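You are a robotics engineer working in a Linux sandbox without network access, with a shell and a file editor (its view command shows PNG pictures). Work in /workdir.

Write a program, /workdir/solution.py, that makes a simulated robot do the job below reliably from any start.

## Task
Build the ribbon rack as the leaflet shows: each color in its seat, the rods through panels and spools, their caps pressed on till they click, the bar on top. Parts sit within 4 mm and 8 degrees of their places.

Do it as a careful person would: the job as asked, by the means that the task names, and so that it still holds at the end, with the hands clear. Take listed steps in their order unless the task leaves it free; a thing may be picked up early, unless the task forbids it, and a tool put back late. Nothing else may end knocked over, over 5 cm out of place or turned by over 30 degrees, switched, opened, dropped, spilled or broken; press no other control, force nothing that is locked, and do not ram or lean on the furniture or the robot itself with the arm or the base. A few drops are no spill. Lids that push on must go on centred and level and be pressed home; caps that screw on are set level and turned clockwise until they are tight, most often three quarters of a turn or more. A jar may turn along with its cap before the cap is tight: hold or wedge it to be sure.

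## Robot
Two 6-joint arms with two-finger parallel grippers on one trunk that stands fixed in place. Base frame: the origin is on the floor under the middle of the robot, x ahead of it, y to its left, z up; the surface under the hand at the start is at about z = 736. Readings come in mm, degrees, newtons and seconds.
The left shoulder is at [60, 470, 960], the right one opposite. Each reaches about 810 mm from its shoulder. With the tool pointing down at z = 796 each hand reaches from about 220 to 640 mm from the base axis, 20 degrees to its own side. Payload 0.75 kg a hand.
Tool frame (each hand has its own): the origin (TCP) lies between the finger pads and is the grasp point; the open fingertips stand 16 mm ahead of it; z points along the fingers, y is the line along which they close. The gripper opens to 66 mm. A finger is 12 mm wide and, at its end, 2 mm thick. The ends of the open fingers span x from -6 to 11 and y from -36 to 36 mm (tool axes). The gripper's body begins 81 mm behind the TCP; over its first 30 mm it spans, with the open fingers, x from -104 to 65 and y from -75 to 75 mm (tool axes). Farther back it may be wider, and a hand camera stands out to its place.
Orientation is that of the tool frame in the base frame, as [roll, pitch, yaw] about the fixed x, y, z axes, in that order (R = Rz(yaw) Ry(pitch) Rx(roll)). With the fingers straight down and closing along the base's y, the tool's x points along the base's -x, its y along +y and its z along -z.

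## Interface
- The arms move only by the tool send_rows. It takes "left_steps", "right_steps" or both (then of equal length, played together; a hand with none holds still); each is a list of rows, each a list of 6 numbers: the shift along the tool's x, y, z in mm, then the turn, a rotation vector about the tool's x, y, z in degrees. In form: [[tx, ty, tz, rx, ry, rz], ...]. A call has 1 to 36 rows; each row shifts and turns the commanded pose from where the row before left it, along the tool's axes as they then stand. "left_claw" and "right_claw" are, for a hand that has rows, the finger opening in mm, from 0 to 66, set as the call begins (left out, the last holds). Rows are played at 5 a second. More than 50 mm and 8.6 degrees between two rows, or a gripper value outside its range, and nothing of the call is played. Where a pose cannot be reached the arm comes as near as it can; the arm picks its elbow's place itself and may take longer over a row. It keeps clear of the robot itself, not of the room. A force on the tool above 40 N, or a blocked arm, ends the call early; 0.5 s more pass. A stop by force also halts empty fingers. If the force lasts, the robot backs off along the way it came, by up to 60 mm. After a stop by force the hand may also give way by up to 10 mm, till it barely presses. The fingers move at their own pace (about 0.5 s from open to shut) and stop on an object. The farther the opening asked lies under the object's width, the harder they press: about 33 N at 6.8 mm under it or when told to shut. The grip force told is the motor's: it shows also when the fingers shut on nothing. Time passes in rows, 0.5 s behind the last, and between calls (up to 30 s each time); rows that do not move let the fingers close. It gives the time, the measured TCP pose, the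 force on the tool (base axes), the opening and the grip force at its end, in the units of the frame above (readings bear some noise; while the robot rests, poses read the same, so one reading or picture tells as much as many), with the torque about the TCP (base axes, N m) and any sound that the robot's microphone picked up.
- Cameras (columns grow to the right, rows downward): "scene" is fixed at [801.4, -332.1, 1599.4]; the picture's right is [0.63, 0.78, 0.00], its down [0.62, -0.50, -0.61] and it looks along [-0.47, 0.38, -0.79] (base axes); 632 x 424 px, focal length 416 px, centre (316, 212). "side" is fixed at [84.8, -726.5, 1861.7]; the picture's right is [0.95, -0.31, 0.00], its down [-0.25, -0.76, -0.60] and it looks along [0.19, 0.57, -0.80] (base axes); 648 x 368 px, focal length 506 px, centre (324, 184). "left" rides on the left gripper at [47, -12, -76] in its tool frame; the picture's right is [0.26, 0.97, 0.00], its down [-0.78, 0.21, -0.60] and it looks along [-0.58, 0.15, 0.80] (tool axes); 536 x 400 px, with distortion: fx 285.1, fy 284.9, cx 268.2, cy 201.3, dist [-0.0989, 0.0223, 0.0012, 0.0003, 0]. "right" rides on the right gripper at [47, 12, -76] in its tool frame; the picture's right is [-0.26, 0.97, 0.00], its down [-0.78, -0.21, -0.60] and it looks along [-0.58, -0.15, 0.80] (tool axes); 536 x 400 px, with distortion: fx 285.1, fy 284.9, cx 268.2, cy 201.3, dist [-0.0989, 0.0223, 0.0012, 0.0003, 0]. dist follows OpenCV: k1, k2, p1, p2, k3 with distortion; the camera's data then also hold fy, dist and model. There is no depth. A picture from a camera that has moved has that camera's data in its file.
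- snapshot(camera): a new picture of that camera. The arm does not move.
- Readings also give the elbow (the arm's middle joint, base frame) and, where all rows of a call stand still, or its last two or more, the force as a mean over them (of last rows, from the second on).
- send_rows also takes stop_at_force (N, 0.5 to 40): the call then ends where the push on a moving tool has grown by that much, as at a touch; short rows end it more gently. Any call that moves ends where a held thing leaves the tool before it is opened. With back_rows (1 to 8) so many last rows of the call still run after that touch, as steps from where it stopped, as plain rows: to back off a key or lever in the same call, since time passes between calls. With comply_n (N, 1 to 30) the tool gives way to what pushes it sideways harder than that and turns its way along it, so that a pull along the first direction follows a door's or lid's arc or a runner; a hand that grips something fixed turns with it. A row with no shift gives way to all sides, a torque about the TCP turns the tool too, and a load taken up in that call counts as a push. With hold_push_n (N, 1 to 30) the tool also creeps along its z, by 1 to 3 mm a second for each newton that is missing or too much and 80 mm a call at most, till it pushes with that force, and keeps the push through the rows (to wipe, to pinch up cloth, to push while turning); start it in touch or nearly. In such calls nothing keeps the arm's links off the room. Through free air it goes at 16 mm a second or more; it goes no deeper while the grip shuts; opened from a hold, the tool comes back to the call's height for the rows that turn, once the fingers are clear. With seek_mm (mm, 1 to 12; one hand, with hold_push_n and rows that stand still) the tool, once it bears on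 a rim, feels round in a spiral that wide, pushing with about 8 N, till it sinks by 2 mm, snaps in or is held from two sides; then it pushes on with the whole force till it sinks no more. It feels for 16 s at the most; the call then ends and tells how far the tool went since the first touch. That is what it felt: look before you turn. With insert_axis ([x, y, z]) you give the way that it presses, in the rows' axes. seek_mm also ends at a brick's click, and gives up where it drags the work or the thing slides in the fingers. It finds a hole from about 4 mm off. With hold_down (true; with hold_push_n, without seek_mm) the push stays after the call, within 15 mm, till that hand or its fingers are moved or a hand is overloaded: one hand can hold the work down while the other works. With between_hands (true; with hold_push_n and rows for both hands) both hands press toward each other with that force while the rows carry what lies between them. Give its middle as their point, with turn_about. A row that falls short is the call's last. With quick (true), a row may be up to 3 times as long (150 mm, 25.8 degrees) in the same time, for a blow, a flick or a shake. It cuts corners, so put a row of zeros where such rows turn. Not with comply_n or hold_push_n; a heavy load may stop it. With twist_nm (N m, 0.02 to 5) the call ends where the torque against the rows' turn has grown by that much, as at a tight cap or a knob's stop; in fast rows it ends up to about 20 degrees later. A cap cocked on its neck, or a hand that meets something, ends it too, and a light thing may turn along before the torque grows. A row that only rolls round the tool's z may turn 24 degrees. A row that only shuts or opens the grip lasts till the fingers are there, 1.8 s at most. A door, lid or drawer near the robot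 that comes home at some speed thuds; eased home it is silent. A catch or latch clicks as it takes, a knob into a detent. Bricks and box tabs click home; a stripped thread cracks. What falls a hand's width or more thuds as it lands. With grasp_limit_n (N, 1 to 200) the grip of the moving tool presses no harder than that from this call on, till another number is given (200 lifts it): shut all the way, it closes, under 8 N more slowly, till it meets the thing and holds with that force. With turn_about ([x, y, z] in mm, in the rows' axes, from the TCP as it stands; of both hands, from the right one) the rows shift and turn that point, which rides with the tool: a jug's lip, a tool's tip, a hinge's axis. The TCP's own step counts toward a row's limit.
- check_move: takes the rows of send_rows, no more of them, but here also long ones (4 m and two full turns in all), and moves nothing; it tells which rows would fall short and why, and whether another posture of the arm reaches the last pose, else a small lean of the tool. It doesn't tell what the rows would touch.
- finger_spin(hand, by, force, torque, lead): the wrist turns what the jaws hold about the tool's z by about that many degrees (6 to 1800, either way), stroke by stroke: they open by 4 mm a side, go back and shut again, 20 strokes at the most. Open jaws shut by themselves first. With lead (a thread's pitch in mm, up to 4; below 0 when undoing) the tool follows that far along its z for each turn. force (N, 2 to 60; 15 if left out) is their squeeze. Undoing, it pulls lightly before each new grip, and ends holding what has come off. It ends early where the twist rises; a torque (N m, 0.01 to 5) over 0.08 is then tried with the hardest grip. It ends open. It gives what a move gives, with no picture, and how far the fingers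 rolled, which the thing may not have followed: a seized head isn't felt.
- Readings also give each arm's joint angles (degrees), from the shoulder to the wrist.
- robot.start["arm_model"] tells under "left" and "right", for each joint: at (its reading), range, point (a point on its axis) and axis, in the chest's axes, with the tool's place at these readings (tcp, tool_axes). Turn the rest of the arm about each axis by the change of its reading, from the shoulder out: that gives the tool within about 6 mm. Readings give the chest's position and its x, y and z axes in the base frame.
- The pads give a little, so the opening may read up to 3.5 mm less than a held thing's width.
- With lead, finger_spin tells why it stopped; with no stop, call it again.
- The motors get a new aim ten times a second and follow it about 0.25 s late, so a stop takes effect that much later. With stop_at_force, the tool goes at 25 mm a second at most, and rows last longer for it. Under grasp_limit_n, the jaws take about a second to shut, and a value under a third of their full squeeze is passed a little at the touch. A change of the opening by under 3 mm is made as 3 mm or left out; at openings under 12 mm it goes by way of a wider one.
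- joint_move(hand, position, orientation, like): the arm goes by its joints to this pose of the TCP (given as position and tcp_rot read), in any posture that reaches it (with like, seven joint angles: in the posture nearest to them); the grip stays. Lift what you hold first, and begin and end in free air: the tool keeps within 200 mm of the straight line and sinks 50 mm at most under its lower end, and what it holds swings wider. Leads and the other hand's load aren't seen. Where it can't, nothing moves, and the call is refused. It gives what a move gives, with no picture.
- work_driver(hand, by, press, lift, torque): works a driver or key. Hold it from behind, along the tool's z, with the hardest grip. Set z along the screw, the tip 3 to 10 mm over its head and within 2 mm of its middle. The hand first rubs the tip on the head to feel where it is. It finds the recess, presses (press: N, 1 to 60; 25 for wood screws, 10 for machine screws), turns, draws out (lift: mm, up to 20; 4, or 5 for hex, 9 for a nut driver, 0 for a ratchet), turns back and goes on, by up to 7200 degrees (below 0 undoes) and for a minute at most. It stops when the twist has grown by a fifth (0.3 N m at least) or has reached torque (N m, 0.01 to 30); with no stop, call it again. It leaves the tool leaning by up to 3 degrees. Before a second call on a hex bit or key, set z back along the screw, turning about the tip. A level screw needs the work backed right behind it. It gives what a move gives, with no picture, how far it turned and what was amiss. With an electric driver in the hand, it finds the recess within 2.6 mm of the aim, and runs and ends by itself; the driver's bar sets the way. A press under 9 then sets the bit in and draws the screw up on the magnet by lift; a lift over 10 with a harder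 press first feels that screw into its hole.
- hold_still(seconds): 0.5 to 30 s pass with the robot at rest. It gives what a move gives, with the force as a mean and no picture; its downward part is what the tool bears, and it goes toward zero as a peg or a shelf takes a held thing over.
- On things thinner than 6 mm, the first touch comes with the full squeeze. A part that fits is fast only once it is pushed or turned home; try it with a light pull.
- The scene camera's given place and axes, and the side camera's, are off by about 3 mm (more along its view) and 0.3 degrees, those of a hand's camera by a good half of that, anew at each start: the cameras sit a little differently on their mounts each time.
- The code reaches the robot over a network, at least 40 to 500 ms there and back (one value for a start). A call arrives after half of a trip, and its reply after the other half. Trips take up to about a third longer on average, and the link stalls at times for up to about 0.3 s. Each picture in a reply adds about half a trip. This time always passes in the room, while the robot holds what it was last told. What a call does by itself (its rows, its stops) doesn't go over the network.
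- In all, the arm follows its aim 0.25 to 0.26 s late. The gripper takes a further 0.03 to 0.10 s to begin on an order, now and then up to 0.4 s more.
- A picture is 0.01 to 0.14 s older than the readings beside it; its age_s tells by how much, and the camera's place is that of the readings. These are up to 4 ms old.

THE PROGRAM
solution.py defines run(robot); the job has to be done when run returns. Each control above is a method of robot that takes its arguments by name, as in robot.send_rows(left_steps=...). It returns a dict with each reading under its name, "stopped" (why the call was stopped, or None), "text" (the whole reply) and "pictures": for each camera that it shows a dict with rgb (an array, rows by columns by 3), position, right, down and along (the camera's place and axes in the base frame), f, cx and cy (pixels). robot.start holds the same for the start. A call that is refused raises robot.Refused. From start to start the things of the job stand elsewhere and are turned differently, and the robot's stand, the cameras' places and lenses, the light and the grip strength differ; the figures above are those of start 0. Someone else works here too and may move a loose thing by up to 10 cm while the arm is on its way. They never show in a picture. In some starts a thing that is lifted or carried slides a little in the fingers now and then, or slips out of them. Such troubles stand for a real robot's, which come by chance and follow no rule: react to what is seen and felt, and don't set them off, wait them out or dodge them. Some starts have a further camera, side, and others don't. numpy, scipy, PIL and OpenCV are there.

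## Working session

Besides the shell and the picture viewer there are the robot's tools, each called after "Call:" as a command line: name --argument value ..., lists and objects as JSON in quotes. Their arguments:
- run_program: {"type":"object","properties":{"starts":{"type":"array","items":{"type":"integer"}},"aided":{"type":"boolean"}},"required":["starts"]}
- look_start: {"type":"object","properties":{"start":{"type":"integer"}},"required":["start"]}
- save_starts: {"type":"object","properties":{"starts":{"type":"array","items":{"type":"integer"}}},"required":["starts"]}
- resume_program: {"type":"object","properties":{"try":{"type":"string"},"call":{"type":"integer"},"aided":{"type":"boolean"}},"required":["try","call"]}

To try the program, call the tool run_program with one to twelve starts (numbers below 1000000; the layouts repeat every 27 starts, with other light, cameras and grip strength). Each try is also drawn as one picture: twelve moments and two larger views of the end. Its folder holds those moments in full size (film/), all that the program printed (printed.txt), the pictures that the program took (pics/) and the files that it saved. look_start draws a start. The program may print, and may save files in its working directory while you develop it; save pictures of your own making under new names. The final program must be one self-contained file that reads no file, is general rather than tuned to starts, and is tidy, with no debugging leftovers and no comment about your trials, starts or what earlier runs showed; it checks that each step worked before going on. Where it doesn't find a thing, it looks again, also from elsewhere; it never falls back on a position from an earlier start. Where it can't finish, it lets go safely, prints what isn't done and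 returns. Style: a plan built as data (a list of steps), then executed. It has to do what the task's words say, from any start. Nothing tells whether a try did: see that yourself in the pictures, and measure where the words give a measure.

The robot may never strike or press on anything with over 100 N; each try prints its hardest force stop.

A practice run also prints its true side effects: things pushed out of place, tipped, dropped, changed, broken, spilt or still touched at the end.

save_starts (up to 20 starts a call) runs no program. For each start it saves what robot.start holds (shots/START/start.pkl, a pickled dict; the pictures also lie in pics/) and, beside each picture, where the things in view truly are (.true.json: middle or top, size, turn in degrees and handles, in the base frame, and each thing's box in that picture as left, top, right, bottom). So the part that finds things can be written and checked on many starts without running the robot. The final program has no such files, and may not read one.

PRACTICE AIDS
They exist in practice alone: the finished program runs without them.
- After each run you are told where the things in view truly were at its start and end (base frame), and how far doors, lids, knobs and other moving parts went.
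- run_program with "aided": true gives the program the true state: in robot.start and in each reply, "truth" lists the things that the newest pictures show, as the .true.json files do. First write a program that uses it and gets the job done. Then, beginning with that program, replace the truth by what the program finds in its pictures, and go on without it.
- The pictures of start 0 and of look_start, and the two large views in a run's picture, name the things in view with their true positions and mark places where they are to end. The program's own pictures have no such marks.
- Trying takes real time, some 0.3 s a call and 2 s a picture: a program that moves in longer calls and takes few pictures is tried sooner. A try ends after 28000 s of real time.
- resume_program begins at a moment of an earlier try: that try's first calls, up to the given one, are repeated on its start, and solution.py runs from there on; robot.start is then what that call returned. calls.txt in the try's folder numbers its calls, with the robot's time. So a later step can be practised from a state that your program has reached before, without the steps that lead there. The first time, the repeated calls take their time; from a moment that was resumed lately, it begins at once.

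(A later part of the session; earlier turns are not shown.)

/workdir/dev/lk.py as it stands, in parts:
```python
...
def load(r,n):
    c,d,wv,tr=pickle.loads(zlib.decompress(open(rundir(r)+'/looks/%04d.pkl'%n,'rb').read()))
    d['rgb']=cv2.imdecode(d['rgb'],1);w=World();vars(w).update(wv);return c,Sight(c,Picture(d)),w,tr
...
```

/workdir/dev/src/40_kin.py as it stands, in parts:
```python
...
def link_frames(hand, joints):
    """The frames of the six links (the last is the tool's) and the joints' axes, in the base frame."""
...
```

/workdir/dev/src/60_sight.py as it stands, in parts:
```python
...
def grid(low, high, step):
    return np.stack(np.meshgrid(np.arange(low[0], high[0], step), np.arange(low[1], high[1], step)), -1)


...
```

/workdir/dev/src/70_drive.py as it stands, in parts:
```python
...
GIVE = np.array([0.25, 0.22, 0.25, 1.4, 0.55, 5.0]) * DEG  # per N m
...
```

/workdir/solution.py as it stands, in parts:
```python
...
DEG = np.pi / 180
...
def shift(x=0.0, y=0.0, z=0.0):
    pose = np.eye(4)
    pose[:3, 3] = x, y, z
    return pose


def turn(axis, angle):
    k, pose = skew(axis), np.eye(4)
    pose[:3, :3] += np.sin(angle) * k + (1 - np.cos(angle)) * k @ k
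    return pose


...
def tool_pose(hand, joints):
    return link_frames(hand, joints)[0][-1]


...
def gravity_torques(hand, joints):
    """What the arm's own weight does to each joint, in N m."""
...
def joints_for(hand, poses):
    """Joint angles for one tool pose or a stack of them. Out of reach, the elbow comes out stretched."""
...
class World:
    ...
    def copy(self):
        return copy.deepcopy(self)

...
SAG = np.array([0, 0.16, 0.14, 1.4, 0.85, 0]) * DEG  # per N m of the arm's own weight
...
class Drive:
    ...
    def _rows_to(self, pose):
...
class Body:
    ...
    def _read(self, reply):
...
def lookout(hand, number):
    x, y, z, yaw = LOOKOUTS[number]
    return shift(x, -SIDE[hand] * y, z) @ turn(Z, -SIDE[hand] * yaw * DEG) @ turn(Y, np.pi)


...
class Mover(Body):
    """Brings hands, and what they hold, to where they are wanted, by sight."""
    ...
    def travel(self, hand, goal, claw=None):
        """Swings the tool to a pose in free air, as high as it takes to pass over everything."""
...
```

```bash
cd /workdir/dev; cat src/30_picture.py src/60_sight.py
```

```text
# ---------------------------------------------------------------------------------------------------
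# Pictures, and the outlines of shapes in them

class Picture:
    """One picture with its lens. The camera's axes are x to the right, y down and z along the view."""

    def __init__(self, data):
        self.rgb = cv2.GaussianBlur(np.asarray(data["rgb"], np.float32), (0, 0), 0.7)
        self.size = np.array(self.rgb.shape[1::-1])
        self.focal = np.array([data["f"], data.get("fy", data["f"])], float)
        self.centre = np.array([data["cx"], data["cy"]], float) - 0.5
        self.bend = np.array(data.get("dist", np.zeros(5)), float)
        left, _, right = np.linalg.svd(np.c_[data["right"], data["down"], data["along"]])
        self.told_pose = shift(*data["position"])
        self.told_pose[:3, :3] = left @ right

    def _bent(self, flat):
        k1, k2, p1, p2, k3 = self.bend
        x, y = flat[..., 0], flat[..., 1]
        r2 = x * x + y * y
        radial = 1 + r2 * (k1 + r2 * (k2 + r2 * k3))
        return np.stack([x * radial + 2 * p1 * x * y + p2 * (r2 + 2 * x * x),
                         y * radial + p1 * (r2 + 2 * y * y) + 2 * p2 * x * y], -1)

    def project(self, points):
        """Pixels of points in the camera's axes; those behind it land far outside the picture."""
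        flat = np.clip(points[..., :2] / np.maximum(points[..., 2:], 1e-3), -4, 4)
        return self._bent(flat) * self.focal + self.centre

    def rays(self, pixels):
        wanted = (pixels - self.centre) / self.focal
        flat = wanted.copy()
        for _ in range(8):
            flat += wanted - self._bent(flat)
        return unit(np.concatenate([flat, np.ones_like(flat[..., :1])], -1))

    def shows(self, pixels, border=3):
        return np.all((pixels >= border) & (pixels <= self.size - 1 - border), -1)

    def colours(self, pixels):
        """Colours at a two-dimensional array of pixels."""
        return cv2.remap(self.rgb, pixels.astype(np.float32), None, cv2.INTER_LINEAR,
                         borderMode=cv2.BORDER_REPLICATE)


def cast(scene, rays):
    """Depth, owner, stuff and normal of what rays meet in a scene: a list of (shape, pose in the camera)."""
    depth = np.full(len(rays), np.inf)
    owner = np.full(len(rays), -1)
    stuff = np.full(len(rays), TABLE)
    normal = np.zeros((len(rays), 3))
    for number, (shape, pose) in enumerate(scene):
        middles = apply(pose, shape.middles)
        slack = np.sum(middles ** 2, 1) - shape.radii ** 2
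        near = middles @ rays.T > np.where(slack > 0, np.sqrt(np.abs(slack)), -np.inf)[:, None]
        eye = inverse(pose)[:3, 3]
        for solid, mask in zip(shape.solids, near):
            chosen = np.flatnonzero(mask)
            if len(chosen):
                entry, face = solid.hit(eye, rays[chosen] @ pose[:3, :3])
                closer = entry < depth[chosen]
                chosen = chosen[closer]
                depth[chosen], owner[chosen], stuff[chosen] = entry[closer], number, STUFFS.index(solid.stuff)
                normal[chosen] = face[closer] @ pose[:3, :3].T
    return depth, owner, stuff, normal


class Outline:
    """Points on those edges of a scene that the picture should show, and the edges found near them."""

    def __init__(self, picture, scene, wanted, spacing):
        self.picture = picture
        parts = [self._sample(number, *scene[number], spacing) for number in wanted]
        self.owner, self.points, self.tangents = map(np.concatenate, zip(*parts))
        self.pixels = picture.project(self.points)
        along = unit(picture.project(self.points + 0.1 * self.tangents) - self.pixels)
        self.across = along[:, ::-1] * (1, -1)
        count = max(1, len(self.pixels))
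        self._keep(picture.shows(self.pixels))
        depth, in_front, _, _ = cast(scene, unit(self.points))
        clear = depth > np.linalg.norm(self.points, axis=1) - 0.4
        self.share_in_view = float(np.sum(clear | np.isin(in_front, wanted)) / count)
        self._keep(clear)
        _, owner_a, stuff_a, normal_a = cast(scene, picture.rays(self.pixels - 1.4 * self.across))
        _, owner_b, stuff_b, normal_b = cast(scene, picture.rays(self.pixels + 1.4 * self.across))
        self.contrast = LOG_COLOURS[stuff_b] - LOG_COLOURS[stuff_a]
        self.bold = np.linalg.norm(self.contrast, axis=1) > 0.5
        self.outer = owner_a != owner_b
        differs = (stuff_a != stuff_b) | (np.sum(normal_a * normal_b, 1) < 0.85)
        masked = (stuff_a == BULK) | (stuff_b == BULK)
        self._keep(differs & ~masked & ((owner_a == self.owner) | (owner_b == self.owner)))

    def _keep(self, mask):
        for name, value in list(vars(self).items()):
            if isinstance(value, np.ndarray):
                setattr(self, name, value[mask])

    def _sample(self, number, shape, pose, spacing):
        starts, ends, face_a, face_b = shape.edges.transpose(1, 0, 2)
        sight = inverse(pose)[:3, 3] - (starts + ends) / 2
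        front_a, front_b = np.sum(face_a * sight, 1) > 0, np.sum(face_b * sight, 1) > 0
        seen = (front_a != front_b) | (front_a & shape.sharp)
        lengths = np.linalg.norm(np.cross(ends - starts, sight), axis=1) / np.sum(sight ** 2, 1)
        marks = np.r_[0, np.cumsum(np.minimum(lengths, 2) * seen * self.picture.focal[0] / spacing)]
        at = np.arange(0.5, marks[-1])
        edge = np.searchsorted(marks, at, "right") - 1
        share = (at - marks[edge]) / (marks[edge + 1] - marks[edge])
        run = ends[edge] - starts[edge]
        return np.full(len(at), number), apply(pose, starts[edge] + share[:, None] * run), unit(run) @ pose[:3, :3].T

    def slopes(self):
        """How many pixels each point moves across its edge per small step of its owner, in camera axes."""
        pull = np.stack([np.sum((self.picture.project(self.points + 0.01 * axis) - self.pixels) * self.across, 1)
                         for axis in np.eye(3)], 1) / 0.01
        return np.c_[pull, np.cross(self.points, pull)]

    def search(self, reach):
        """Offsets (pixels across each edge) of the best edges within reach, and their worth from 0 to 1."""
        steps = np.arange(-reach - 3, reach + 4)
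        line = self.pixels[:, None] + steps[None, :, None] * self.across[:, None]
        along = self.across[:, None, ::-1] * (1.5, -1.5)
        one, other = self.picture.colours(line + along), self.picture.colours(line - along)
        profile = (one + other + self.picture.colours(line)) / 3
        rise = np.linalg.norm(profile[:, 3:-1] - profile[:, 1:-3], axis=2)
        before, peak, after = rise[:, :-2], rise[:, 1:-1], rise[:, 2:]
        sideways = np.linalg.norm((one - other)[:, 3:-3], axis=2) / 1.5
        logs = np.log(profile + DARK_LEVEL)
        change = logs[:, 5:-1] - logs[:, 1:-5]
        amount = np.linalg.norm(change, axis=2)
        expected = np.linalg.norm(self.contrast, axis=1)[:, None]
        agreement = np.clip(np.sum(unit(change) * unit(self.contrast)[:, None], 2) * 1.3, 0, 1) ** 2
        worth = np.where(self.bold[:, None], agreement * np.tanh(amount / (0.3 * expected + 1e-6)) ** 2,
                         0.6 * np.tanh(amount / 0.2) ** 2)
        worth *= np.exp(-(sideways / (0.45 * peak + 1)) ** 2) * np.tanh(peak / 6) ** 2
        worth *= (peak > before) & (peak >= after) & self.picture.shows(line[:, 3:-3], 1)
        offsets = steps[3:-3] + np.clip(0.5 * (before - after) / np.minimum(before - 2 * peak + after, -1e-6), -1, 1)
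        best = np.argsort(-worth, 1)[:, :2 + reach // 6]
        return np.take_along_axis(offsets, best, 1), np.take_along_axis(worth, best, 1)


def settle(slopes, offsets, worth, weight, start, blur, final=0.7):
    """The step, in units of its own prior spread, that best lays the outline points on found edges.

    Returns it with the information that the edges gave and how well each point is matched.
    """
    step, eye = start.copy(), np.eye(len(start))
    for sigma in np.r_[np.geomspace(max(blur, final), final, 7), final, final]:
        misses = offsets - (slopes @ step)[:, None]
        votes = worth * np.exp(-0.5 * (misses / sigma) ** 2)
        matched = votes.sum(1)
        aim = np.sum(votes * offsets, 1) / np.maximum(matched, 1e-9)
        pull = slopes * (weight * matched / (matched + 0.25) / sigma ** 2)[:, None]
        information = pull.T @ slopes
        step = np.linalg.solve(information + eye, pull.T @ aim)
    return step, information, np.minimum(matched, 1)


def best_step(slopes, offsets, worth, weight, random):
    """Like settle, but first tries many steps that the prior allows, so as not to slip by an edge."""
    values, vectors = np.linalg.eigh(slopes.T @ (slopes * weight[:, None]) / weight.sum())
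    spreads, modes = np.sqrt(np.abs(values[-8:])), vectors[:, -8:]
    some = random.choice(len(slopes), 250, p=weight / weight.sum())
    moves = (slopes[some] @ modes).astype(np.float32)
    near_offsets, near_worth = offsets[some].astype(np.float32), worth[some].astype(np.float32)
    blur = max(1.2, 0.3 * spreads[-1])
    tries = (1.2 * random.standard_normal((900, len(spreads)))).astype(np.float32)
    while True:
        misses = near_offsets - (tries @ moves.T)[:, :, None]
        fit = (near_worth * np.maximum(0, 1 - (misses / (2 * blur)) ** 2)).max(2).mean(1)
        tries = tries[np.argsort(0.5 * np.sum(tries ** 2, 1) - 2 * weight.sum() * fit)[:30]]
        if blur <= 1.2:
            break
        scatter = np.minimum(0.6, 0.7 * blur / np.maximum(spreads, 1e-6))
        tries = np.vstack([tries] + [tries + scatter * random.standard_normal(tries.shape) for _ in range(14)])
        tries, blur = tries.astype(np.float32), max(1.2, 0.7 * blur)
    results = [settle(slopes, offsets, worth, weight, modes @ start, 2.0) for start in (tries[0], tries[3], 0 * tries[0])]
    return max(results, key=lambda result: 2 * weight @ result[2] - 0.5 * result[0] @ result[0])


# ---------------------------------------------------------------------------------------------------
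# Seeing

WORK_AREA = np.array([[170, -750], [760, 1000]])
TONES = np.array([[1, 1, 1], [1, 0, -1], [-1, 2, -1]]) / [[3], [2], [4]]  # brightness and two kinds of hue


def in_work_area(points):
    return np.all((points[..., :2] > WORK_AREA[0]) & (points[..., :2] < WORK_AREA[1]), -1)


def grid(low, high, step):
    return np.stack(np.meshgrid(np.arange(low[0], high[0], step), np.arange(low[1], high[1], step)), -1)


def fair_shares(stuffs):
    """Weights for samples that give small patches of a colour a say."""
    weights = np.bincount(stuffs)[stuffs] ** -0.5
    return weights / weights.sum()


def surface_samples(pieces, random):
    """Points, normals and stuffs on (shape, pose) pieces that stand on the table, and on the table round them."""
    corners = np.vstack([apply(pose, shape.corners) for shape, pose in pieces])
    middle, size = (corners.min(0) + corners.max(0)) / 2, np.linalg.norm(np.ptp(corners, axis=0)) / 2 + 20
    rays = unit(np.insert(grid((-size, -size), (size, size), 2.5), 2, 3000, axis=-1))
    flat, found = rays.reshape(-1, 3), []
    for slant, side in ((45, 45), (45, 135), (45, 225), (45, 315), (0, 0)):
        eye = shift(*middle) @ turn(Z, side * DEG) @ turn(X, np.pi - slant * DEG) @ shift(z=-3000)
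        depth, owner, stuff, normal = cast([(shape, inverse(eye) @ pose) for shape, pose in pieces], flat)
        depth[owner < 0] = eye[2, 3] / flat[owner < 0, 2]
        samples = np.c_[apply(eye, flat * depth[:, None]), normal @ eye[:3, :3].T + np.outer(owner < 0, Z), stuff]
        found.append(samples[(owner >= 0) & np.isin(stuff, PAINTED)])
    away = cv2.distanceTransform((owner < 0).reshape(rays.shape[:2]).astype(np.uint8), cv2.DIST_L2, 3).ravel()
    found, around = np.vstack(found), samples[(away > 2) & (away < 6)]
    chosen = np.vstack([random.choice(found, 130, p=fair_shares(found[:, 6].astype(int))), random.choice(around, 50)])
    return chosen[:, :3], chosen[:, 3:6], chosen[:, 6].astype(int)


class Sight:
    """Compares one picture with a world, and corrects the world by it."""

    def __init__(self, camera, picture):
        self.frame, self.picture = f"{camera} camera", picture
        self.random = np.random.default_rng(0)
        self.likeness = None

    def _scene(self, world):
        names = [*HANDS, *world.things()]
        to_camera = inverse(world.pose(self.frame))
        return names, [(world.shape(name), to_camera @ world.pose(name)) for name in names]

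    def _outline(self, world, wanted):
        """The outline of the wanted things, which of them each point belongs to, and the points' weights."""
        names, scene = self._scene(world)
        numbers = [names.index(name) for name in wanted]
        outline = Outline(self.picture, scene, numbers, spacing=3)
        member = np.argmax(outline.owner[:, None] == numbers, 1)
        weight = np.where(outline.bold, 0.15, 0.05)
        return outline, member, weight / np.maximum(1, np.bincount(member, weight, len(wanted)) / 25)[member]

    def _window(self, world, names, margin=0):
        """The corners of the part of the picture that those things lie in."""
        pixels = np.vstack([self.picture.project(apply(world.pose(name, self.frame), world.shape(name).corners))
                            for name in names])
        return np.clip([pixels.min(0) - margin, pixels.max(0) + margin], 0, self.picture.size - 1)

    def fit(self, world, wanted):
        """Lays the wanted things' outlines on the picture's edges."""
        wanted = [name for name in wanted if np.ptp(self._window(world, [name]), axis=0).min() > 2]
        if not wanted:
            return
        own = world.slopes(self.frame)
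        to_camera = adjoint(inverse(world.pose(self.frame)))
        motions = np.array([to_camera @ (world.slopes(name) - own) for name in wanted])
        modes = world.modes(np.vstack(motions * np.repeat([1, 100], 3)[:, None]))
        motions, step, information = motions @ modes, np.zeros(modes.shape[1]), None
        for attempt in range(4):
            outline, member, weight = self._outline(world, wanted)
            if len(member) < 12:
                break
            slopes = np.einsum("ni,nij->nj", outline.slopes(), motions[member])
            spread = np.percentile(np.linalg.norm(slopes, axis=1), 80) if attempt == 0 else 1.5
            offsets, worth = outline.search(int(np.clip(3 * spread, 5, 60)))
            offsets += (slopes @ step)[:, None]
            if spread > 2:
                better, information, _ = best_step(slopes, offsets, worth, weight, self.random)
            else:
                better, information, _ = settle(slopes, offsets, worth, weight, step, spread + 0.5)
            world.correct(modes @ (better - step))
            moved, step = np.abs(slopes @ (better - step)).max(), better
            if moved < 1.5:
                break
        if information is not None:
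            world.learn(modes, information)

    def edge_match(self, world, wanted):
        """How much of the things' outer outline the picture bears out (0 to 1), and how much is in view."""
        outline, _, weight = self._outline(world, wanted)
        if not outline.outer.any():
            return 0.0, 0.0
        offsets, worth = outline.search(4)
        matched = np.sum(worth * np.exp(-0.5 * (offsets / 1.1) ** 2), 1) / np.where(outline.bold, 0.7, 0.4)
        return np.average(np.minimum(matched, 1), weights=weight * outline.outer), outline.share_in_view

    def _on_level(self, world, pixels, height):
        """Where rays through the pixels meet the level of that height, in the table's frame."""
        eye = world.pose(self.frame, "table")
        rays = self.picture.rays(pixels) @ eye[:3, :3].T
        return eye[:3, 3] + rays * (eye[2, 3] - height) / np.maximum(-rays[..., 2:], 1e-3)

    def _table_colour(self, world):
        """The middle colour of what is bright and not a known thing, in the work area or next to such things."""
        pixels = grid((0, 0), self.picture.size, 8)
        owner = cast(self._scene(world)[1], self.picture.rays(pixels.reshape(-1, 2)))[1].reshape(pixels.shape[:2])
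        beside = cv2.dilate((owner >= len(HANDS)).astype(np.uint8), np.ones((7, 7))) > 0
        region = (beside if beside.sum() > 300 else in_work_area(self._on_level(world, pixels, 0))) & (owner < 0)
        seen = self.picture.colours(pixels)[region | ~region.any()]
        return np.median(seen[seen[:, 2] >= 0.65 * np.percentile(seen[:, 2], 90)], 0) + 1

    def _likeness(self, world):
        """For each stuff, a map from 0 to 1 of how much each pixel looks like it."""
        if self.likeness is None:
            relative = self.picture.rgb / self._table_colour(world)
            tones = (np.log(relative * TABLE_LEVEL + DARK_LEVEL) @ TONES.T).astype(np.float32)
            costs = []
            for stuff, tone in zip(STUFFS, LOG_COLOURS @ TONES.T):
                hue = np.linalg.norm(tone[1:])
                spread = np.array([0.25 if stuff == "table" else 0.4, 0.04 + 0.22 * hue, 0.025 + 0.08 * hue])
                costs.append((tones - tone.astype(np.float32)) ** 2 @ (0.5 / spread ** 2) + np.log(spread.prod()))
            self.likeness = np.exp(np.minimum(np.min(costs, 0), -1.0) - costs).astype(np.float32)
            self.likeness[TABLE] = np.maximum(self.likeness[TABLE], 0.9 * self.likeness[STUFFS.index("white")])
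        return self.likeness

    def colour_match(self, world, wanted):
        """How well the things' colours are where they should be, and how bare the table is round them (0 to 1)."""
        names, scene = self._scene(world)
        low, high = self._window(world, wanted, margin=10).astype(int)
        stride = 1 + int(np.sqrt(np.prod(high - low)) / 70)
        pixels = grid(low, high + 1, stride)
        _, owner, stuff, _ = cast(scene, self.picture.rays(pixels.reshape(-1, 2)))
        likeness = self._likeness(world)[stuff, pixels[..., 1].ravel(), pixels[..., 0].ravel()]
        own = np.isin(owner, [names.index(name) for name in wanted])
        away = cv2.distanceTransform((~own).reshape(pixels.shape[:2]).astype(np.uint8), cv2.DIST_L2, 3).ravel()
        own &= np.isin(stuff, PAINTED)
        around = (owner < 0) & (away > 2.5 / stride) & (away < 6 / stride + 1)
        return (likeness[own] @ fair_shares(stuff[own]) if own.any() else 0.0,
                likeness[around].mean() if around.any() else 0.0)

    def likely_places(self, world, pieces):
        """Up to three poses on the table at which pieces that are not yet in the world may stand."""
        points, normals, stuffs = surface_samples(pieces, self.random)
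        inside = stuffs != TABLE
        pixels = grid((0, 0), self.picture.size, 3)
        taken = cast(self._scene(world)[1], self.picture.rays(pixels.reshape(-1, 2)))[1].reshape(pixels.shape[:2]) >= 0
        likeness, eye = self._likeness(world), world.pose(self.frame, "table")

        def scores(places):
            turns = Rotation.from_rotvec(places[:, 2:] * Z).as_matrix().transpose(0, 2, 1)
            at = points @ turns + (places * (1, 1, 0))[:, None]
            facing = np.maximum(np.sum(normals @ turns * unit(eye[:3, 3] - at[:, :1]), -1), 1e-3)
            seen = self.picture.project(apply(inverse(eye), at))
            column, row = np.clip(seen + 0.5, 0, self.picture.size - 1).astype(int).transpose(2, 0, 1)
            good = np.where(self.picture.shows(seen) & ~taken[row // 3, column // 3],
                            likeness[stuffs, row, column], np.where(inside, 0.2, 0.7))
            return (np.average(good[:, inside], 1, facing[:, inside]) * (0.1 + 0.9 * good[:, ~inside].mean(1) ** 2)
                    * in_work_area(places))

        def turned_round(places):
            across = points[:, 0].min() + points[:, 0].max()
            return places + np.c_[across * np.cos(places[:, 2]), across * np.sin(places[:, 2]), [np.pi] * len(places)]

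        seeds = []
        for sample in np.flatnonzero(inside)[:24]:
            spots = self._on_level(world, pixels, points[sample, 2])
            worth = likeness[stuffs[sample], ::3, ::3] ** 2 * (in_work_area(spots) & ~taken) + 1e-9
            spots = self.random.choice(spots.reshape(-1, 3), 300, p=worth.ravel() / worth.sum())
            turns = Rotation.from_rotvec(self.random.uniform(-np.pi, np.pi, (300, 1)) * Z)
            seeds.append(np.c_[(spots - turns.apply(points[sample]))[:, :2], turns.as_rotvec()[:, 2]])
        places, lever = np.vstack(seeds), np.array([1, 1, np.abs(points[:, :2]).max()])
        values = scores(places)
        for count, scatter in ((400, 14), (300, 10), (200, 8), (100, 6), (100, 4), (60, 3)):
            places = places[np.argsort(-values)[:count]]
            places[count // 2:] = turned_round(places[:count // 2])
            tries = places + np.insert(self.random.normal(0, scatter, (9, count, 3)), 0, 0, axis=0) / lever
            tried = scores(tries.reshape(-1, 3)).reshape(10, count)
            places, values = tries[tried.argmax(0), np.arange(count)], tried.max(0)
        best = []
        while len(best) < 3 and values.max() > 0.15:
            place = places[values.argmax()]
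            best.append(shift(*place[:2]) @ turn(Z, place[2]))
            values[(np.linalg.norm((places - place)[:, :2], axis=1) < 35) & (np.cos(places[:, 2] - place[2]) > 0.8)] = 0
        return best

    def guesses(self, world, name, contents, resting):
        """Copies of the world that have the thing on the table, each with how well the picture bears it out."""
        pieces = [(SHAPES[name], resting)] + [(SHAPES[part], resting @ pose) for part, pose in contents.items()]
        for place in self.likely_places(world, pieces):
            guess = world.copy()
            guess.put(name, "table", place @ resting, play(0, 0))
            guess.loosen(name, play((80, 80, 0), (0, 0, 20)), inverse(resting))
            guess.tie(name, self.frame, guess.pose(name, self.frame), play(12, 8))
            for part, pose in contents.items():
                guess.put(part, name, pose, SEATED)
            self.fit(guess, guess.things(name))
            edges, in_view = self.edge_match(guess, guess.things(name))
            colours, bare = self.colour_match(guess, guess.things(name))
            yield edges * colours * bare ** 2 * in_view, guess
```

```bash
cd /workdir/dev; cat lib.py lk.py; cat ../runs/013_start23/log.txt | cut -c1-190 | sed -n 1,140p
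```

```text
import glob,sys,time
for f in sorted(glob.glob('/workdir/dev/src/*.py')): exec(compile(open(f).read(),f,'exec'))
from util import *
np.set_printoptions(precision=2,suppress=True,linewidth=200)
def T_of(p,rpy):
    T=shift(*p);T[:3,:3]=Rotation.from_euler('xyz',rpy,degrees=True).as_matrix();return T
def kit_poses(T):
    g=lambda n:[t for t in T if n in t['name']]
    c=lambda t:np.array(t['centre'],float)
    b=g('base')[0];zt=b['centre'][2]-16
    mk=lambda xy,a:shift(xy[0],xy[1],0)@turn(Z,a)
    ang=lambda v:np.arctan2(v[1],v[0])
    out=dict(base=mk(c(b),b['yaw']*DEG))
    if g('bar'): out['bar']=mk(c(g('bar')[0]),g('bar')[0]['yaw']*DEG)
    for n,cs in (('first tray','teal yellow black red purple'),('second tray','green brown orange pink blue')):
        I=[i for i,k in enumerate(cs.split()) if g(k+' ribbon')]
        if len(I)>=2:
            C=np.array([c(g(cs.split()[i]+' ribbon')[0]) for i in I]);f=np.polyfit(np.array(I)-2,C,1);out[n]=mk(f[1],ang(f[0]))
    if len(g('panel'))==2:
        ps=g('panel');a=ps[0]['yaw']*DEG;out['stand']=mk((c(ps[0])+c(ps[1]))/2,a)@shift(-25)
    if len(g('rod'))==2:
        rs=g('rod');out['cradle']=mk((c(rs[0])+c(rs[1]))/2,(rs[0]['yaw']+90)*DEG)@shift(-77)
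    return zt,out
def start_world(st):
    w=World();S={}
    for h in HANDS:
        T=T_of(st[h+'_position'],st[h+'_tcp_rot']);w.read_arm(h,joints_for(h,T),st[h+'_gripper_width'])
    for c,d in st['pictures'].items():
        p=Picture(d);S[c]=Sight(c,p)
        if c in HANDS: w.put(c+' camera',c,inverse(w.pose(c))@p.told_pose,play((1.7,1.7,2.5),.2))
        else: w.put(c+' camera',None,p.told_pose,play((3,3,6),.35))
    return w,S
def true_world(s,w,sd=1):
    zt,K=kit_poses(truth(s));w.put('table',None,shift(z=zt),play((0,0,.4*sd),0))
    for n,T in K.items():
        w.put(n,'table',T,play((.6*sd,.6*sd,0),(0,0,.5*sd)))
        for p,L in PACKING[n].items(): w.put(p,n,L,play(.3,.3))
    return w
def draw(S,w,names=None,s=1.5,g=.7,flip=None):
    names=names or w.things()+[h for h in HANDS if S.frame.startswith(h)]
    o,mem,wt=S._outline(w,names)
    im=cv2.resize((255*(np.clip(S.picture.rgb,0,255)/255)**g).astype(np.uint8),None,fx=s,fy=s,interpolation=cv2.INTER_CUBIC)
    if len(mem):
        off,wo=o.search(4);m=(wo*np.exp(-.5*(off/.7)**2)).sum(1)
        for i,u in enumerate(o.pixels): cv2.circle(im,(int((u[0]+.5)*s),int((u[1]+.5)*s)),1 if s>1.7 else 0,(0,255,0) if m[i]>.2 else (255,0,255),-1)
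    return im[::-1,::-1].copy() if S.frame[0] in 'lr' else im
def note(*a): print(*a)
"""lk.py run n1 n2 ... : overlay after refit (suffix p = prior)"""
from lib import *
import zlib,os
def rundir(r): return glob.glob(f'/workdir/runs/{r}*')[0]
def load(r,n):
    c,d,wv,tr=pickle.loads(zlib.decompress(open(rundir(r)+'/looks/%04d.pkl'%n,'rb').read()))
    d['rgb']=cv2.imdecode(d['rgb'],1);w=World();vars(w).update(wv);return c,Sight(c,Picture(d)),w,tr
def numbers(r): return sorted(int(f[:4]) for f in os.listdir(rundir(r)+'/looks'))
def relook(c,S,w,focus='base'):
    b=Builder.__new__(Builder);b.world=w;b.snapshot=lambda c:S;b.look(c,focus);return b
if __name__=='__main__':
    r=sys.argv[1];N=numbers(r);ims=[];A=sys.argv[2:];sc=2 if len(A)==1 else 1.5 if len(A)<=2 else 1 if len(A)<=6 else .8
    for a in A:
        n=min(N,key=lambda k:abs(k-int(a.rstrip('pr'))));c,S,w,tr=load(r,n)
        if a[-1] not in 'pr': relook(c,S,w)
        im=draw(S,w,s=sc,names=[c] if a[-1]=='r' else None);cv2.putText(im,str(n),(5,20),0,.6,(255,255,0),2);ims.append(im)
    montage(ims,'a',min(len(A),3 if len(A)<=6 else 4))
[0] STEP 0 find_kit [] real 0 t 0.00
[2]   mv l [ 298.4  441.3 1060.4] dq [-47.28 -50.91  48.39  -0.     1.42 -46.97] short [ 0.25  0.03  0.05  0.02 -0.53  0.73] F [4.5, -2.3, 2.5] w 66.00
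[4]   mv r [ 299.6 -439.1 1060. ] dq [-28.47 -28.76  25.36   0.     2.07 -28.17] short [-0.29 -0.28  0.22  0.08 -0.44  0.13] F [3.9, 1.2, 1.8] w 66.00
[8] search stand 0 [0.66 0.28 0.11 0.07 0.05 0.03] side camera
[8] search second tray 0 [0.47 0.35 0.15 0.12 0.   0.  ] right camera
[8] search base 0 [0.8  0.79 0.68 0.67 0.16 0.14] scene camera
[8] search cradle 0 [0.46 0.44 0.33 0.31 0.06 0.05] scene camera
[8] search first tray 0 [0.38 0.25 0.14 0.09 0.02 0.02] left camera
[8] search bar 0 [0.69 0.68 0.52 0.5  0.16 0.15] side camera
[9]   mv l [ 330.4  200.6 1038.4] dq [ 39.    27.36 -24.43  -0.33  -1.17  40.85] short [ 0.19  0.1  -0.44 -0.14  0.43  0.15] F [-2.9, 5.8, -2.5] w 66.00
[10]   mv r [ 331.3 -200.2 1038.8] dq [ 39.24  26.58 -23.8   -3.18  -2.74  42.35] short [ 0.14 -0.15 -0.04  0.1   0.15 -0.25] F [-3.5, -5.1, -2.0] w 66.00
[15]   mv l [ 398.4  326.8 1039.4] dq [-23.29  -2.67   2.93  -0.03   0.05 -58.32] short [-0.68 -0.06 -0.06  0.27 -0.12 -0.62] F [6.1, -2.8, 2.1] w 66.00
[16]   mv r [ 396.9 -331.6 1037.9] dq [-22.87  -3.04   3.71   0.74  -0.86 -58.37] short [ 0.19  0.41 -0.88 -0.18  0.12 -0.07] F [2.6, 1.9, -0.1] w 66.00
[20] STEP 1 set_in ['purple spool'] real 43 t 36.20
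[21]   mv r [ 301.1 -439.6 1060.7] dq [-15.03 -23.62  19.85  -0.42   3.33  19.74] short [-0.12 -0.01  0.16  0.08  0.23  0.24] F [4.8, 1.9, 1.1] w 66.00
[22]   mv l [379.6 113.4 844.8] dq [ 23.83  27.37  -1.89   3.5  -30.91 -16.89] short [-0.11 -0.72  0.53 -0.21 -0.5   0.11] F [0.2, -0.6, 3.4] w 66.00
[24]   mv l [382.6 113.7 821.4] dq [-0.46  1.95  1.75  0.33 -4.76 -0.71] short [ 0.09  0.08 -0.06  0.15 -0.28 -0.01] F [0.2, -0.4, 2.8] w 66.00
[26]   mv l [387.1 104.7 783.6] dq [ 0.32  5.33 -0.25  0.55 -5.37 -0.29] short [ 0.06  0.33  0.38 -0.17  0.24  0.11] F [-3.3, 3.9, 2.4] w 66.00
[28]   mv l [383.9 108.5 777.8] dq [ 0.04  0.31  0.35 -0.09  0.3   0.11] short [-0.14  0.14 -0.57  0.52  0.78 -0.49] F [2.1, -0.4, 2.7] w 66.00
[29]  align left True calls 4 [-0.73  0.19 -1.    0.48  0.14  0.13]
[30] grasp purple spool 45.10 33.10
[31]   mv l [383.1 107.8 822.6] dq [ 0.   -4.96 -1.09 -0.31  6.05  0.48] short [ 0.03  0.12 -0.12 -0.4   0.33  0.38] F [2.0, -1.8, -4.1] w 45.10
[32] in hand [ 1.52  0.07  1.7  -0.23  0.04 -0.23]
[33]   mv l [463.7  12.9 841.3] dq [  3.63  19.96 -40.98 -10.61  14.86  -4.81] short [ 0.02 -0.24  0.33  0.09 -0.34 -0.21] F [-9.2, 11.1, 0.7] w 45.10
[35]   mv l [464.2  11.4 832.8] dq [ 0.04  0.37  1.05 -0.03 -1.75  0.  ] short [ 0.01 -0.45  0.57  0.06 -0.23  0.  ] F [1.5, -2.0, 2.4] w 45.10
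[36]  align purple spool True calls 2 [-0.31 -0.6   1.76  0.09 -0.06 -0.05]
[37]   mv l [463.2  12.1 806.8] dq [ 0.04  1.65  1.95 -0.27 -3.68  0.52] short [ 0.05  0.2  -0.26 -0.17  0.1  -0.08] F [2.1, -1.7, 2.5] w 45.10
[38]  align purple spool True calls 2 [ 0.59  0.13 -0.35  0.08  0.05 -0.12]
[39]   mv l [465.3  10.2 805.3] dq [ 0.05  0.5  -0.11 -0.11 -0.4   0.01] short [ 0.01  0.22  0.09  0.08  0.39 -0.09] F [-3.2, 4.2, 1.1] w 45.10
[40] down 13.00 [-1.84 -1.75 -3.23 -0.44  0.62 -0.09]
[41]   mv l [462.3  12.7 797.4] dq [ 0.03  0.56  0.13  0.02  0.07 -0.07] short [-0.11  0.09 -0.42  0.23  0.04 -0.27] F [2.2, -1.4, 2.6] w 45.10
[42] down 9.50 [ 0.72  1.35  1.31  0.   -0.32 -0.04]
[43]   mv l [466.   11.5 797.7] dq [-0.14  0.31 -0.16  0.22 -0.44 -0.19] short [ 0.09  0.21 -0.01  0.19  0.32  0.01] F [-6.2, 6.5, 1.6] w 45.10
[44] down 6.00 [-0.26 -2.38 -2.46 -0.5   0.34  0.08]
[45]   mv l [467.5  11.9 796.7] dq [ 0.11  0.6  -0.1   0.2   0.08  0.13] short [ 0.14  0.65 -0.47  0.51  0.79 -0.27] F [1.6, -1.9, 2.3] w 45.10
[46] down 2.50 [-0.37 -3.39 -4.96 -0.92  0.66 -0.2 ]
[47]   mv l [465.3  12.4 790.8] dq [ 0.11  1.07 -0.62  0.49  0.58 -0.32] short [ 0.09  0.36 -0.24  0.18  0.17  0.08] F [-6.6, 9.8, 1.8] w 45.10
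[48] down -1.00 [ 0.63 -1.52 -2.53 -0.33  0.28 -0.03]
[50]   mv l [453.1  19.2 834.6] dq [ 0.58 -6.66  3.4   0.09  3.32  0.15] short [ 0.05 -0.23 -0.32  0.11 -0.12 -0.15] F [8.2, -10.5, -3.0] w 55.00
[51]   mv l [449.5  23.  853.8] dq [ 0.24 -2.33  0.63  0.05  1.72  0.01] short [ 0.1   0.57 -1.18  0.34  0.92  0.01] F [8.9, -11.1, -2.9] w 66.00
[52] seated purple spool [ 0.15  0.62 -0.87 -0.33  0.43 -0.1 ] (0.75 0.93) (0.86 1.00)
[52] STEP 2 set_in ['teal spool'] real 94 t 74.50
[53]   mv l [334.7 283.2 844.3] dq [-11.27 -28.75  54.83  -3.19   1.02   4.32] short [-0.04  0.3  -0.13 -0.17  0.17  0.22] F [0.6, -1.5, 2.3] w 66.00
[55]   mv l [333.2 291.2 818.4] dq [-0.71  2.45  2.57 -0.82 -4.71  0.72] short [-0.13  0.03  0.06  0.26  0.04 -0.18] F [1.3, -0.5, 3.2] w 66.00
[57]   mv l [327.9 304.5 776.3] dq [-1.31  4.47  3.28 -1.06 -7.59  0.82] short [-0.09 -0.37 -0.02  0.15  0.03 -0.08] F [-0.8, -0.2, 1.6] w 66.00
[59]   mv l [328.8 304.8 777.7] dq [-0.05 -0.38  0.    0.    0.   -0.19] short [ 0.15 -0.1  -0.02 -0.1  -0.    0.01] F [2.6, -2.8, -4.2] w 66.00
[60]  align left True calls 4 [-0.54 -0.15 -0.5  -0.11 -0.28  0.11]
[61] grasp teal spool 45.10 33.20
[62]   mv l [329.7 303.7 823.6] dq [ 0.   -6.59 -0.88  1.07  7.34 -1.93] short [-0.02 -0.01  0.17 -0.04 -0.08 -0.03] F [0.0, -1.5, -4.7] w 45.10
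[63] in hand [ 0.75 -0.04  0.02  0.05 -0.62 -0.03]
[64]   mv l [466.1 -35.7 845.1] dq [ 12.69  36.37 -70.62  13.32  -2.84 170.84] short [-0.03  0.71 -1.16 -0.29  0.78 -0.06] F [1.4, -1.3, 2.0] w 45.10
[66]   mv l [466.9 -33.7 832.1] dq [ 0.04  1.75 -1.7  -0.28  0.34  0.26] short [ 0.06  0.05 -0.57  0.03 -0.03  0.16] F [-9.2, 11.1, 1.3] w 45.10
[68]   mv l [467.9 -37.5 836.2] dq [ 0.   -0.17  0.    0.2  -0.7   0.  ] short [-0.04 -0.28  0.76 -0.11 -0.44  0.  ] F [0.1, -0.3, -2.4] w 45.10
[69]  align teal spool True calls 4 [-1.28 -0.19 -1.25 -0.02  0.41  0.08]
[70]   mv l [468.7 -36.6 805.9] dq [ 0.03  2.11  1.46 -0.23 -3.24  0.07] short [ 0.03 -0.16  0.04 -0.03  0.33 -0.03] F [-1.5, 2.6, 2.2] w 45.10
[72]   mv l [468.3 -36.3 808.2] dq [ 0.   -0.18  0.    0.    0.46  0.  ] short [ 0.02 -0.23  0.71  0.   -0.71 -0.  ] F [5.4, -5.8, -2.9] w 45.10
[73]  align teal spool True calls 4 [-0.25 -0.62 -1.26  0.2  -0.31 -0.  ]
[74]   mv l [470.6 -38.2 810. ] dq [ 0.03 -0.09  1.32  0.05 -1.6  -0.03] short [-0.01 -0.1   1.43  0.36 -0.89 -0.23] F [9.9, -12.0, -3.4] w 45.10
[75] down 13.00 [-2.38 -2.44 -6.81 -0.39  0.4  -0.13]
[76]   mv l [470.2 -38.2 805.3] dq [ 0.01  0.34  1.21  0.18 -1.01 -0.21] short [ 0.06  0.19  0.52 -0.04  0.07  0.29] F [1.6, -0.7, 8.3] w 45.10
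[77] down 9.50 [-2.55 -2.18 -5.33 -0.52  0.68  0.24]
[78]   mv l [470.4 -38.8 805. ] dq [ 0.05  0.53  0.47 -0.11 -0.15  0.34] short [ 0.05  0.46  0.58 -0.11 -0.05  0.14] F [-4.6, 6.8, 5.9] w 45.10
[79] down 6.00 [-3.13 -2.61 -8.77 -0.54  0.8   0.1 ]
[80]   mv l [471.2 -39.9 804.6] dq [ 0.05  0.73  0.72 -0.09 -0.49  0.17] short [0.02 0.65 0.7  0.01 0.02 0.07] F [-1.5, 2.1, 9.9] w 45.10
[81] down 2.50 [ -4.19  -3.47 -12.13  -0.78   1.06   0.03]
[82]   mv l [472.  -40.5 804.7] dq [ 0.04  0.99  0.78  0.01 -0.45  0.06] short [ 0.04  1.06  0.48  0.03  0.26 -0.04] F [-2.1, 4.6, 11.7] w 45.10
[83] down -1.00 [ -5.43  -4.31 -15.53  -1.05   1.54  -0.11]
[85]   mv l [461.9 -22.7 842.7] dq [-0.1  -9.06  8.68  0.04  0.39 -0.11] short [ 0.21  0.04  0.69  0.12 -0.    0.09] F [8.4, -11.6, -1.8] w 55.00
[86]   mv l [457.6 -16.4 862.3] dq [-0.04 -3.26  2.6   0.01  0.66 -0.03] short [-0.02  0.06  0.12  0.21 -0.14 -0.13] F [7.8, -12.2, -2.0] w 66.00
[87] seated teal spool [ -6.23  -4.49 -14.69  -1.04   0.18  -0.4 ] (0.13 1.00) (0.14 1.00)
[87] STEP 3 set_in ['black spool'] real 160 t 118.80
[88]   mv l [359.6 249.7 837.4] dq [ -29.85  -32.41   67.42   48.39  -10.39 -230.58] short [ 0.15 -0.15 -0.02  0.18 -0.05 -0.18] F [0.6, -0.7, 2.7] w 66.00
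[90]   mv l [360.8 230.7 816.5] dq [ 2.53  4.29 -0.6   4.67 -3.43 -3.69] short [-0.15 -0.11  0.43 -0.21 -0.25  0.11] F [-4.7, 1.8, 1.2] w 66.00
[92]   mv l [358.8 211.  780.5] dq [ 3.4   6.66 -1.13  7.31 -4.69 -5.48] short [ 0.03  0.07  0.19  0.51 -0.07 -0.48] F [-4.4, 2.4, 3.8] w 66.00
[93]  align left True calls 2 [ 0.23 -0.49  1.08  0.06 -0.34 -0.04]
[94] grasp black spool 45.80 33.00
[95]   mv l [359.1 208.6 826.2] dq [ 0.   -7.34 -0.33 -8.79  4.23 10.89] short [-0.11  0.06  0.04 -0.38  0.21  0.39] F [-1.2, 1.0, -4.8] w 45.80
[96] in hand [-0.43  0.05 -1.33 -0.13  0.16  0.24]
[97]   mv l [469.  -93.  843.6] dq [ 26.14  40.07 -79.88 -48.43   6.63  46.1 ] short [-0.23 -0.43  0.52  0.28 -0.08 -0.2 ] F [1.5, -1.4, 1.9] w 45.80
[99]   mv l [470.6 -91.3 838.4] dq [-0.15  0.23  0.86 -0.06 -1.4   0.29] short [ 0.06  0.06  0.08 -0.06 -0.2   0.09] F [0.9, -2.5, 2.7] w 45.80
[100]  align black spool True calls 2 [ 0.36 -0.46 -0.81  0.05 -0.03 -0.01]
[101]   mv l [469.9 -90.1 807.6] dq [ 0.06  2.33  1.02  0.2  -3.4  -0.28] short [ 0.05  0.11 -0.5  -0.02  0.09  0.22] F [2.0, -2.7, 2.2] w 45.80
[103]   mv l [470.1 -91.7 809.8] dq [ 0.   -0.1   0.    0.36 -0.39 -0.25] short [ 0.03  0.2  -0.46 -0.23  0.45  0.35] F [7.6, -11.2, -2.6] w 45.80
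[104]  align black spool True calls 4 [-0.02  0.22 -0.52 -0.26 -0.03  0.01]
[105]   mv l [470.5 -93.7 808.2] dq [-0.09  0.55 -0.24  0.39 -0.18 -0.24] short [-0.1  -0.18  0.83  0.21 -0.49 -0.04] F [-6.2, 7.0, 2.9] w 45.80
[106] down 13.00 [-1.72 -0.07 -2.35 -0.2  -0.14  0.06]
[107]   mv l [470.7 -94.4 806.8] dq [-0.15  0.05  1.06  0.52 -1.1  -0.4 ] short [-0.07  0.07  0.56 -0.18 -0.11  0.1 ] F [-1.8, 3.3, 7.9] w 45.80
[108] down 9.50 [-2.71 -0.04 -4.81 -0.14  0.47  0.04]
[109]   mv l [470.6 -94.9 807. ] dq [-0.09  0.42  0.6  -0.06 -0.55 -0.11] short [-0.11  0.27  0.93  0.04 -0.74  0.09] F [-8.2, 9.7, 7.9] w 45.80
[110] down 6.00 [-3.05 -0.37 -8.4  -0.31  0.31  0.25]
[111]   mv l [472.1 -95.8 806.7] dq [-0.11  0.59  1.01  0.13 -1.18 -0.01] short [-0.04  0.65  0.48 -0.17  0.11 -0.11] F [2.9, -3.2, 10.5] w 45.80
[112] down 2.50 [ -4.52  -1.85 -11.7   -0.58   1.16  -0.14]
[113]   mv l [472.6 -96.5 807. ] dq [-0.07  1.02  0.44  0.02 -0.15 -0.29] short [-0.06  0.94  0.56 -0.08 -0.04  0.01] F [-8.5, 10.1, 10.9] w 45.80
[114] down -1.00 [ -5.02  -2.25 -15.2   -0.69   1.24  -0.03]
[116]   mv l [453.1 -67.5 828. ] dq [ -0.32 -11.68  15.15   0.83  -3.4   -1.15] short [-0.02 -0.07 -0.23 -0.57 -0.06  0.45] F [8.9, -11.5, -3.2] w 54.70
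[117]   mv l [448.1 -58.4 844.4] dq [-0.15 -4.01  4.48  0.24 -0.45 -0.35] short [-0.04 -0.08  0.05  0.24  0.33 -0.35] F [8.0, -9.9, -3.5] w 65.80
[118] seated black spool [ -5.05  -2.26 -14.32  -0.69   1.21  -0.01] (0.02 0.85) (0.10 1.00)
[118] END real 223
```

```bash
cd /workdir/dev; cat > x5.py <<'EOF'

import pickle
def note(*a): pass
def run(robot):
    b=Mover(robot); hand='left'; w=b.world; D=b.drives[hand]; L=[]
    rng=np.random.default_rng(0)
    def log(tag,qc):
        r=b.reply; L.append((tag,qc.copy(),w.joints[hand].copy(),np.array(r[hand+'_ft_force']),np.array(r[hand+'_wrist_torque']),r['t'],r['stopped'],r['text'] if 'reach' in r['text'] else ''))
    def go(qc,tag,n=1,z=0):
        q0=joints_for(hand,D.command); rows=[]
        for k in range(n): rows+=D._rows_to(tool_pose(hand,q0+(qc-q0)*(k+1)/n))
        b._read(robot.send_rows(left_steps=rows+[[0.]*6]*z)); log(tag,qc)
    b.travel('right',lookout('right',0))
    print(list(b.reply.keys()))
    for P in (shift(468,-37,900)@turn(Z,-60*DEG)@turn(Y,np.pi-20*DEG), shift(380,200,880)@turn(Z,-20*DEG)@turn(Y,np.pi)):
        b.travel(hand,P)
        qc=joints_for(hand,D.command); log('arrive',qc); go(qc,'hold')
        q=w.joints[hand]; qc=q-SAG*gravity_torques(hand,q); go(qc,'centre'); go(qc,'hold')
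        for j in range(6):
            for s in [1]*7+[-1]*11+[1]*4:
                qc=qc.copy(); qc[j]+=s*0.25*DEG; go(qc,'j%d'%j)
        for k in range(25):
            qc=qc+rng.normal(0,0.6,6)*DEG*(rng.random(6)<0.6); go(qc,'rand',n=2); go(qc,'hold')
    pickle.dump(L,open('L.pkl','wb'))
EOF
cat src/*.py x5.py > ../solution.py
```

```text
(no output)
```

Call:
run_program --starts '[23]'

```text
start 23: the program ran to its end; ended at 327 s after 375 calls; force stops 0; side effects: none; picture: runs/014_start23/film.png
truly, at the start (base frame, mm): oak rack base middle [427.0, -42.0, 755.0], turned 94.0 degrees; red ribbon spool middle [363.0, 159.0, 768.0], turned -164.0 degrees; orange ribbon spool middle [304.0, -292.0, 768.0], turned -178.0 degrees; yellow ribbon spool middle [334.0, 259.0, 768.0], turned -164.0 degrees; green ribbon spool middle [300.0, -188.0, 768.0], turned -178.0 degrees; blue ribbon spool middle [308.0, -396.0, 768.0], turned -178.0 degrees; purple ribbon spool middle [378.0, 109.0, 768.0], turned -164.0 degrees; pink ribbon spool middle [306.0, -344.0, 768.0], turned -178.0 degrees; teal ribbon spool middle [320.0, 309.0, 768.0], turned -164.0 degrees; brown ribbon spool middle [302.0, -240.0, 768.0], turned -178.0 degrees; black ribbon spool middle [349.0, 209.0, 768.0], turned -164.0 degrees; white end panel middle [426.0, -231.0, 791.0], turned -77.0 degrees; white end panel middle [437.0, -280.0, 791.0], turned -77.0 degrees; wooden rod middle [481.0, 252.0, 759.0], turned 177.0 degrees; wooden rod middle [533.0, 250.0, 759.0], turned 177.0 degrees; oak tie bar middle [591.0, -12.0, 748.0], turned 97.0 degrees
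truly, at the end (base frame, mm): oak rack base middle [427.0, -42.0, 755.0], turned 94.0 degrees; red ribbon spool middle [363.0, 159.0, 768.0], turned -164.0 degrees; orange ribbon spool middle [304.0, -292.0, 768.0], turned -178.0 degrees; yellow ribbon spool middle [334.0, 259.0, 768.0], turned -164.0 degrees; green ribbon spool middle [300.0, -188.0, 768.0], turned -178.0 degrees; blue ribbon spool middle [308.0, -396.0, 768.0], turned -178.0 degrees; purple ribbon spool middle [378.0, 109.0, 768.0], turned -164.0 degrees; pink ribbon spool middle [306.0, -344.0, 768.0], turned -178.0 degrees; teal ribbon spool middle [320.0, 309.0, 768.0], turned -164.0 degrees; brown ribbon spool middle [302.0, -240.0, 768.0], turned -178.0 degrees; black ribbon spool middle [349.0, 209.0, 768.0], turned -164.0 degrees; white end panel middle [426.0, -231.0, 791.0], turned -77.0 degrees; white end panel middle [437.0, -280.0, 791.0], turned -77.0 degrees; wooden rod middle [481.0, 252.0, 759.0], turned 177.0 degrees; wooden rod middle [533.0, 250.0, 759.0], turned 177.0 degrees; oak tie bar middle [591.0, -12.0, 748.0], turned 97.0 degrees
['stopped', 'text', 't', 'left_position', 'left_tcp_rot', 'left_ft_force', 'left_wrist_torque', 'left_gripper_width', 'left_grip_force', 'left_joint angles', 'left_elbow', 'right_position', 'right_tcp_rot', 'right_ft_force', 'right_wrist_torque', 'right_gripper_width', 'right_grip_force', 'right_joint angles', 'right_elbow', "right joints allow a turn about the tool's z of", 'chest position', 'chest axes', 'pictures']
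```

```bash
cd /workdir/dev; cat > a5.py <<'EOF'
from lib import *
import pickle, matplotlib; matplotlib.use('Agg'); import matplotlib.pyplot as plt
L=pickle.load(open('/workdir/runs/014_start23/L.pkl','rb'))
hand='left'
def taus(q,F,M):
    p=tool_pose(hand,q)[:3,3]; fr,ax=link_frames(hand,q)
    return np.sum(ax*(np.cross((p-fr[:,:3,3])/1000,F)+M),1)
QC=np.array([l[1] for l in L]);Q=np.array([l[2] for l in L]);T=np.array([taus(l[2],l[3],l[4]) for l in L])
print(set(l[6] for l in L),set(l[7][-200:] for l in L))
n=len(L)//2
fig,A=plt.subplots(6,2,figsize=(18,13))
for h in range(2):
    s=slice(h*n,(h+1)*n); print(Q[s][0]/DEG, gravity_torques(hand,Q[s][0]))
    for j in range(6):
        a=A[j,h];a.plot((QC[s,j]-Q[s,j][0])/DEG,'b-',lw=.7);a.plot((Q[s,j]-Q[s,j][0])/DEG,'r.-',ms=2,lw=.7);a.plot((Q[s,j]-Q[s,j][0]-GIVE[j]*T[s,j]-SAG[j]*gravity_torques(hand,Q[s][0])[j])/DEG,'g-',lw=.5);a.grid()
plt.tight_layout();plt.savefig('/workdir/v/a.png',dpi=90)
EOF
python a5.py
```

```text
Traceback (most recent call last):
  File "/workdir/dev/a5.py", line 2, in <module>
    import pickle, matplotlib; matplotlib.use('Agg'); import matplotlib.pyplot as plt
    ^^^^^^^^^^^^^^^^^^^^^^^^^
ModuleNotFoundError: No module named 'matplotlib'
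```

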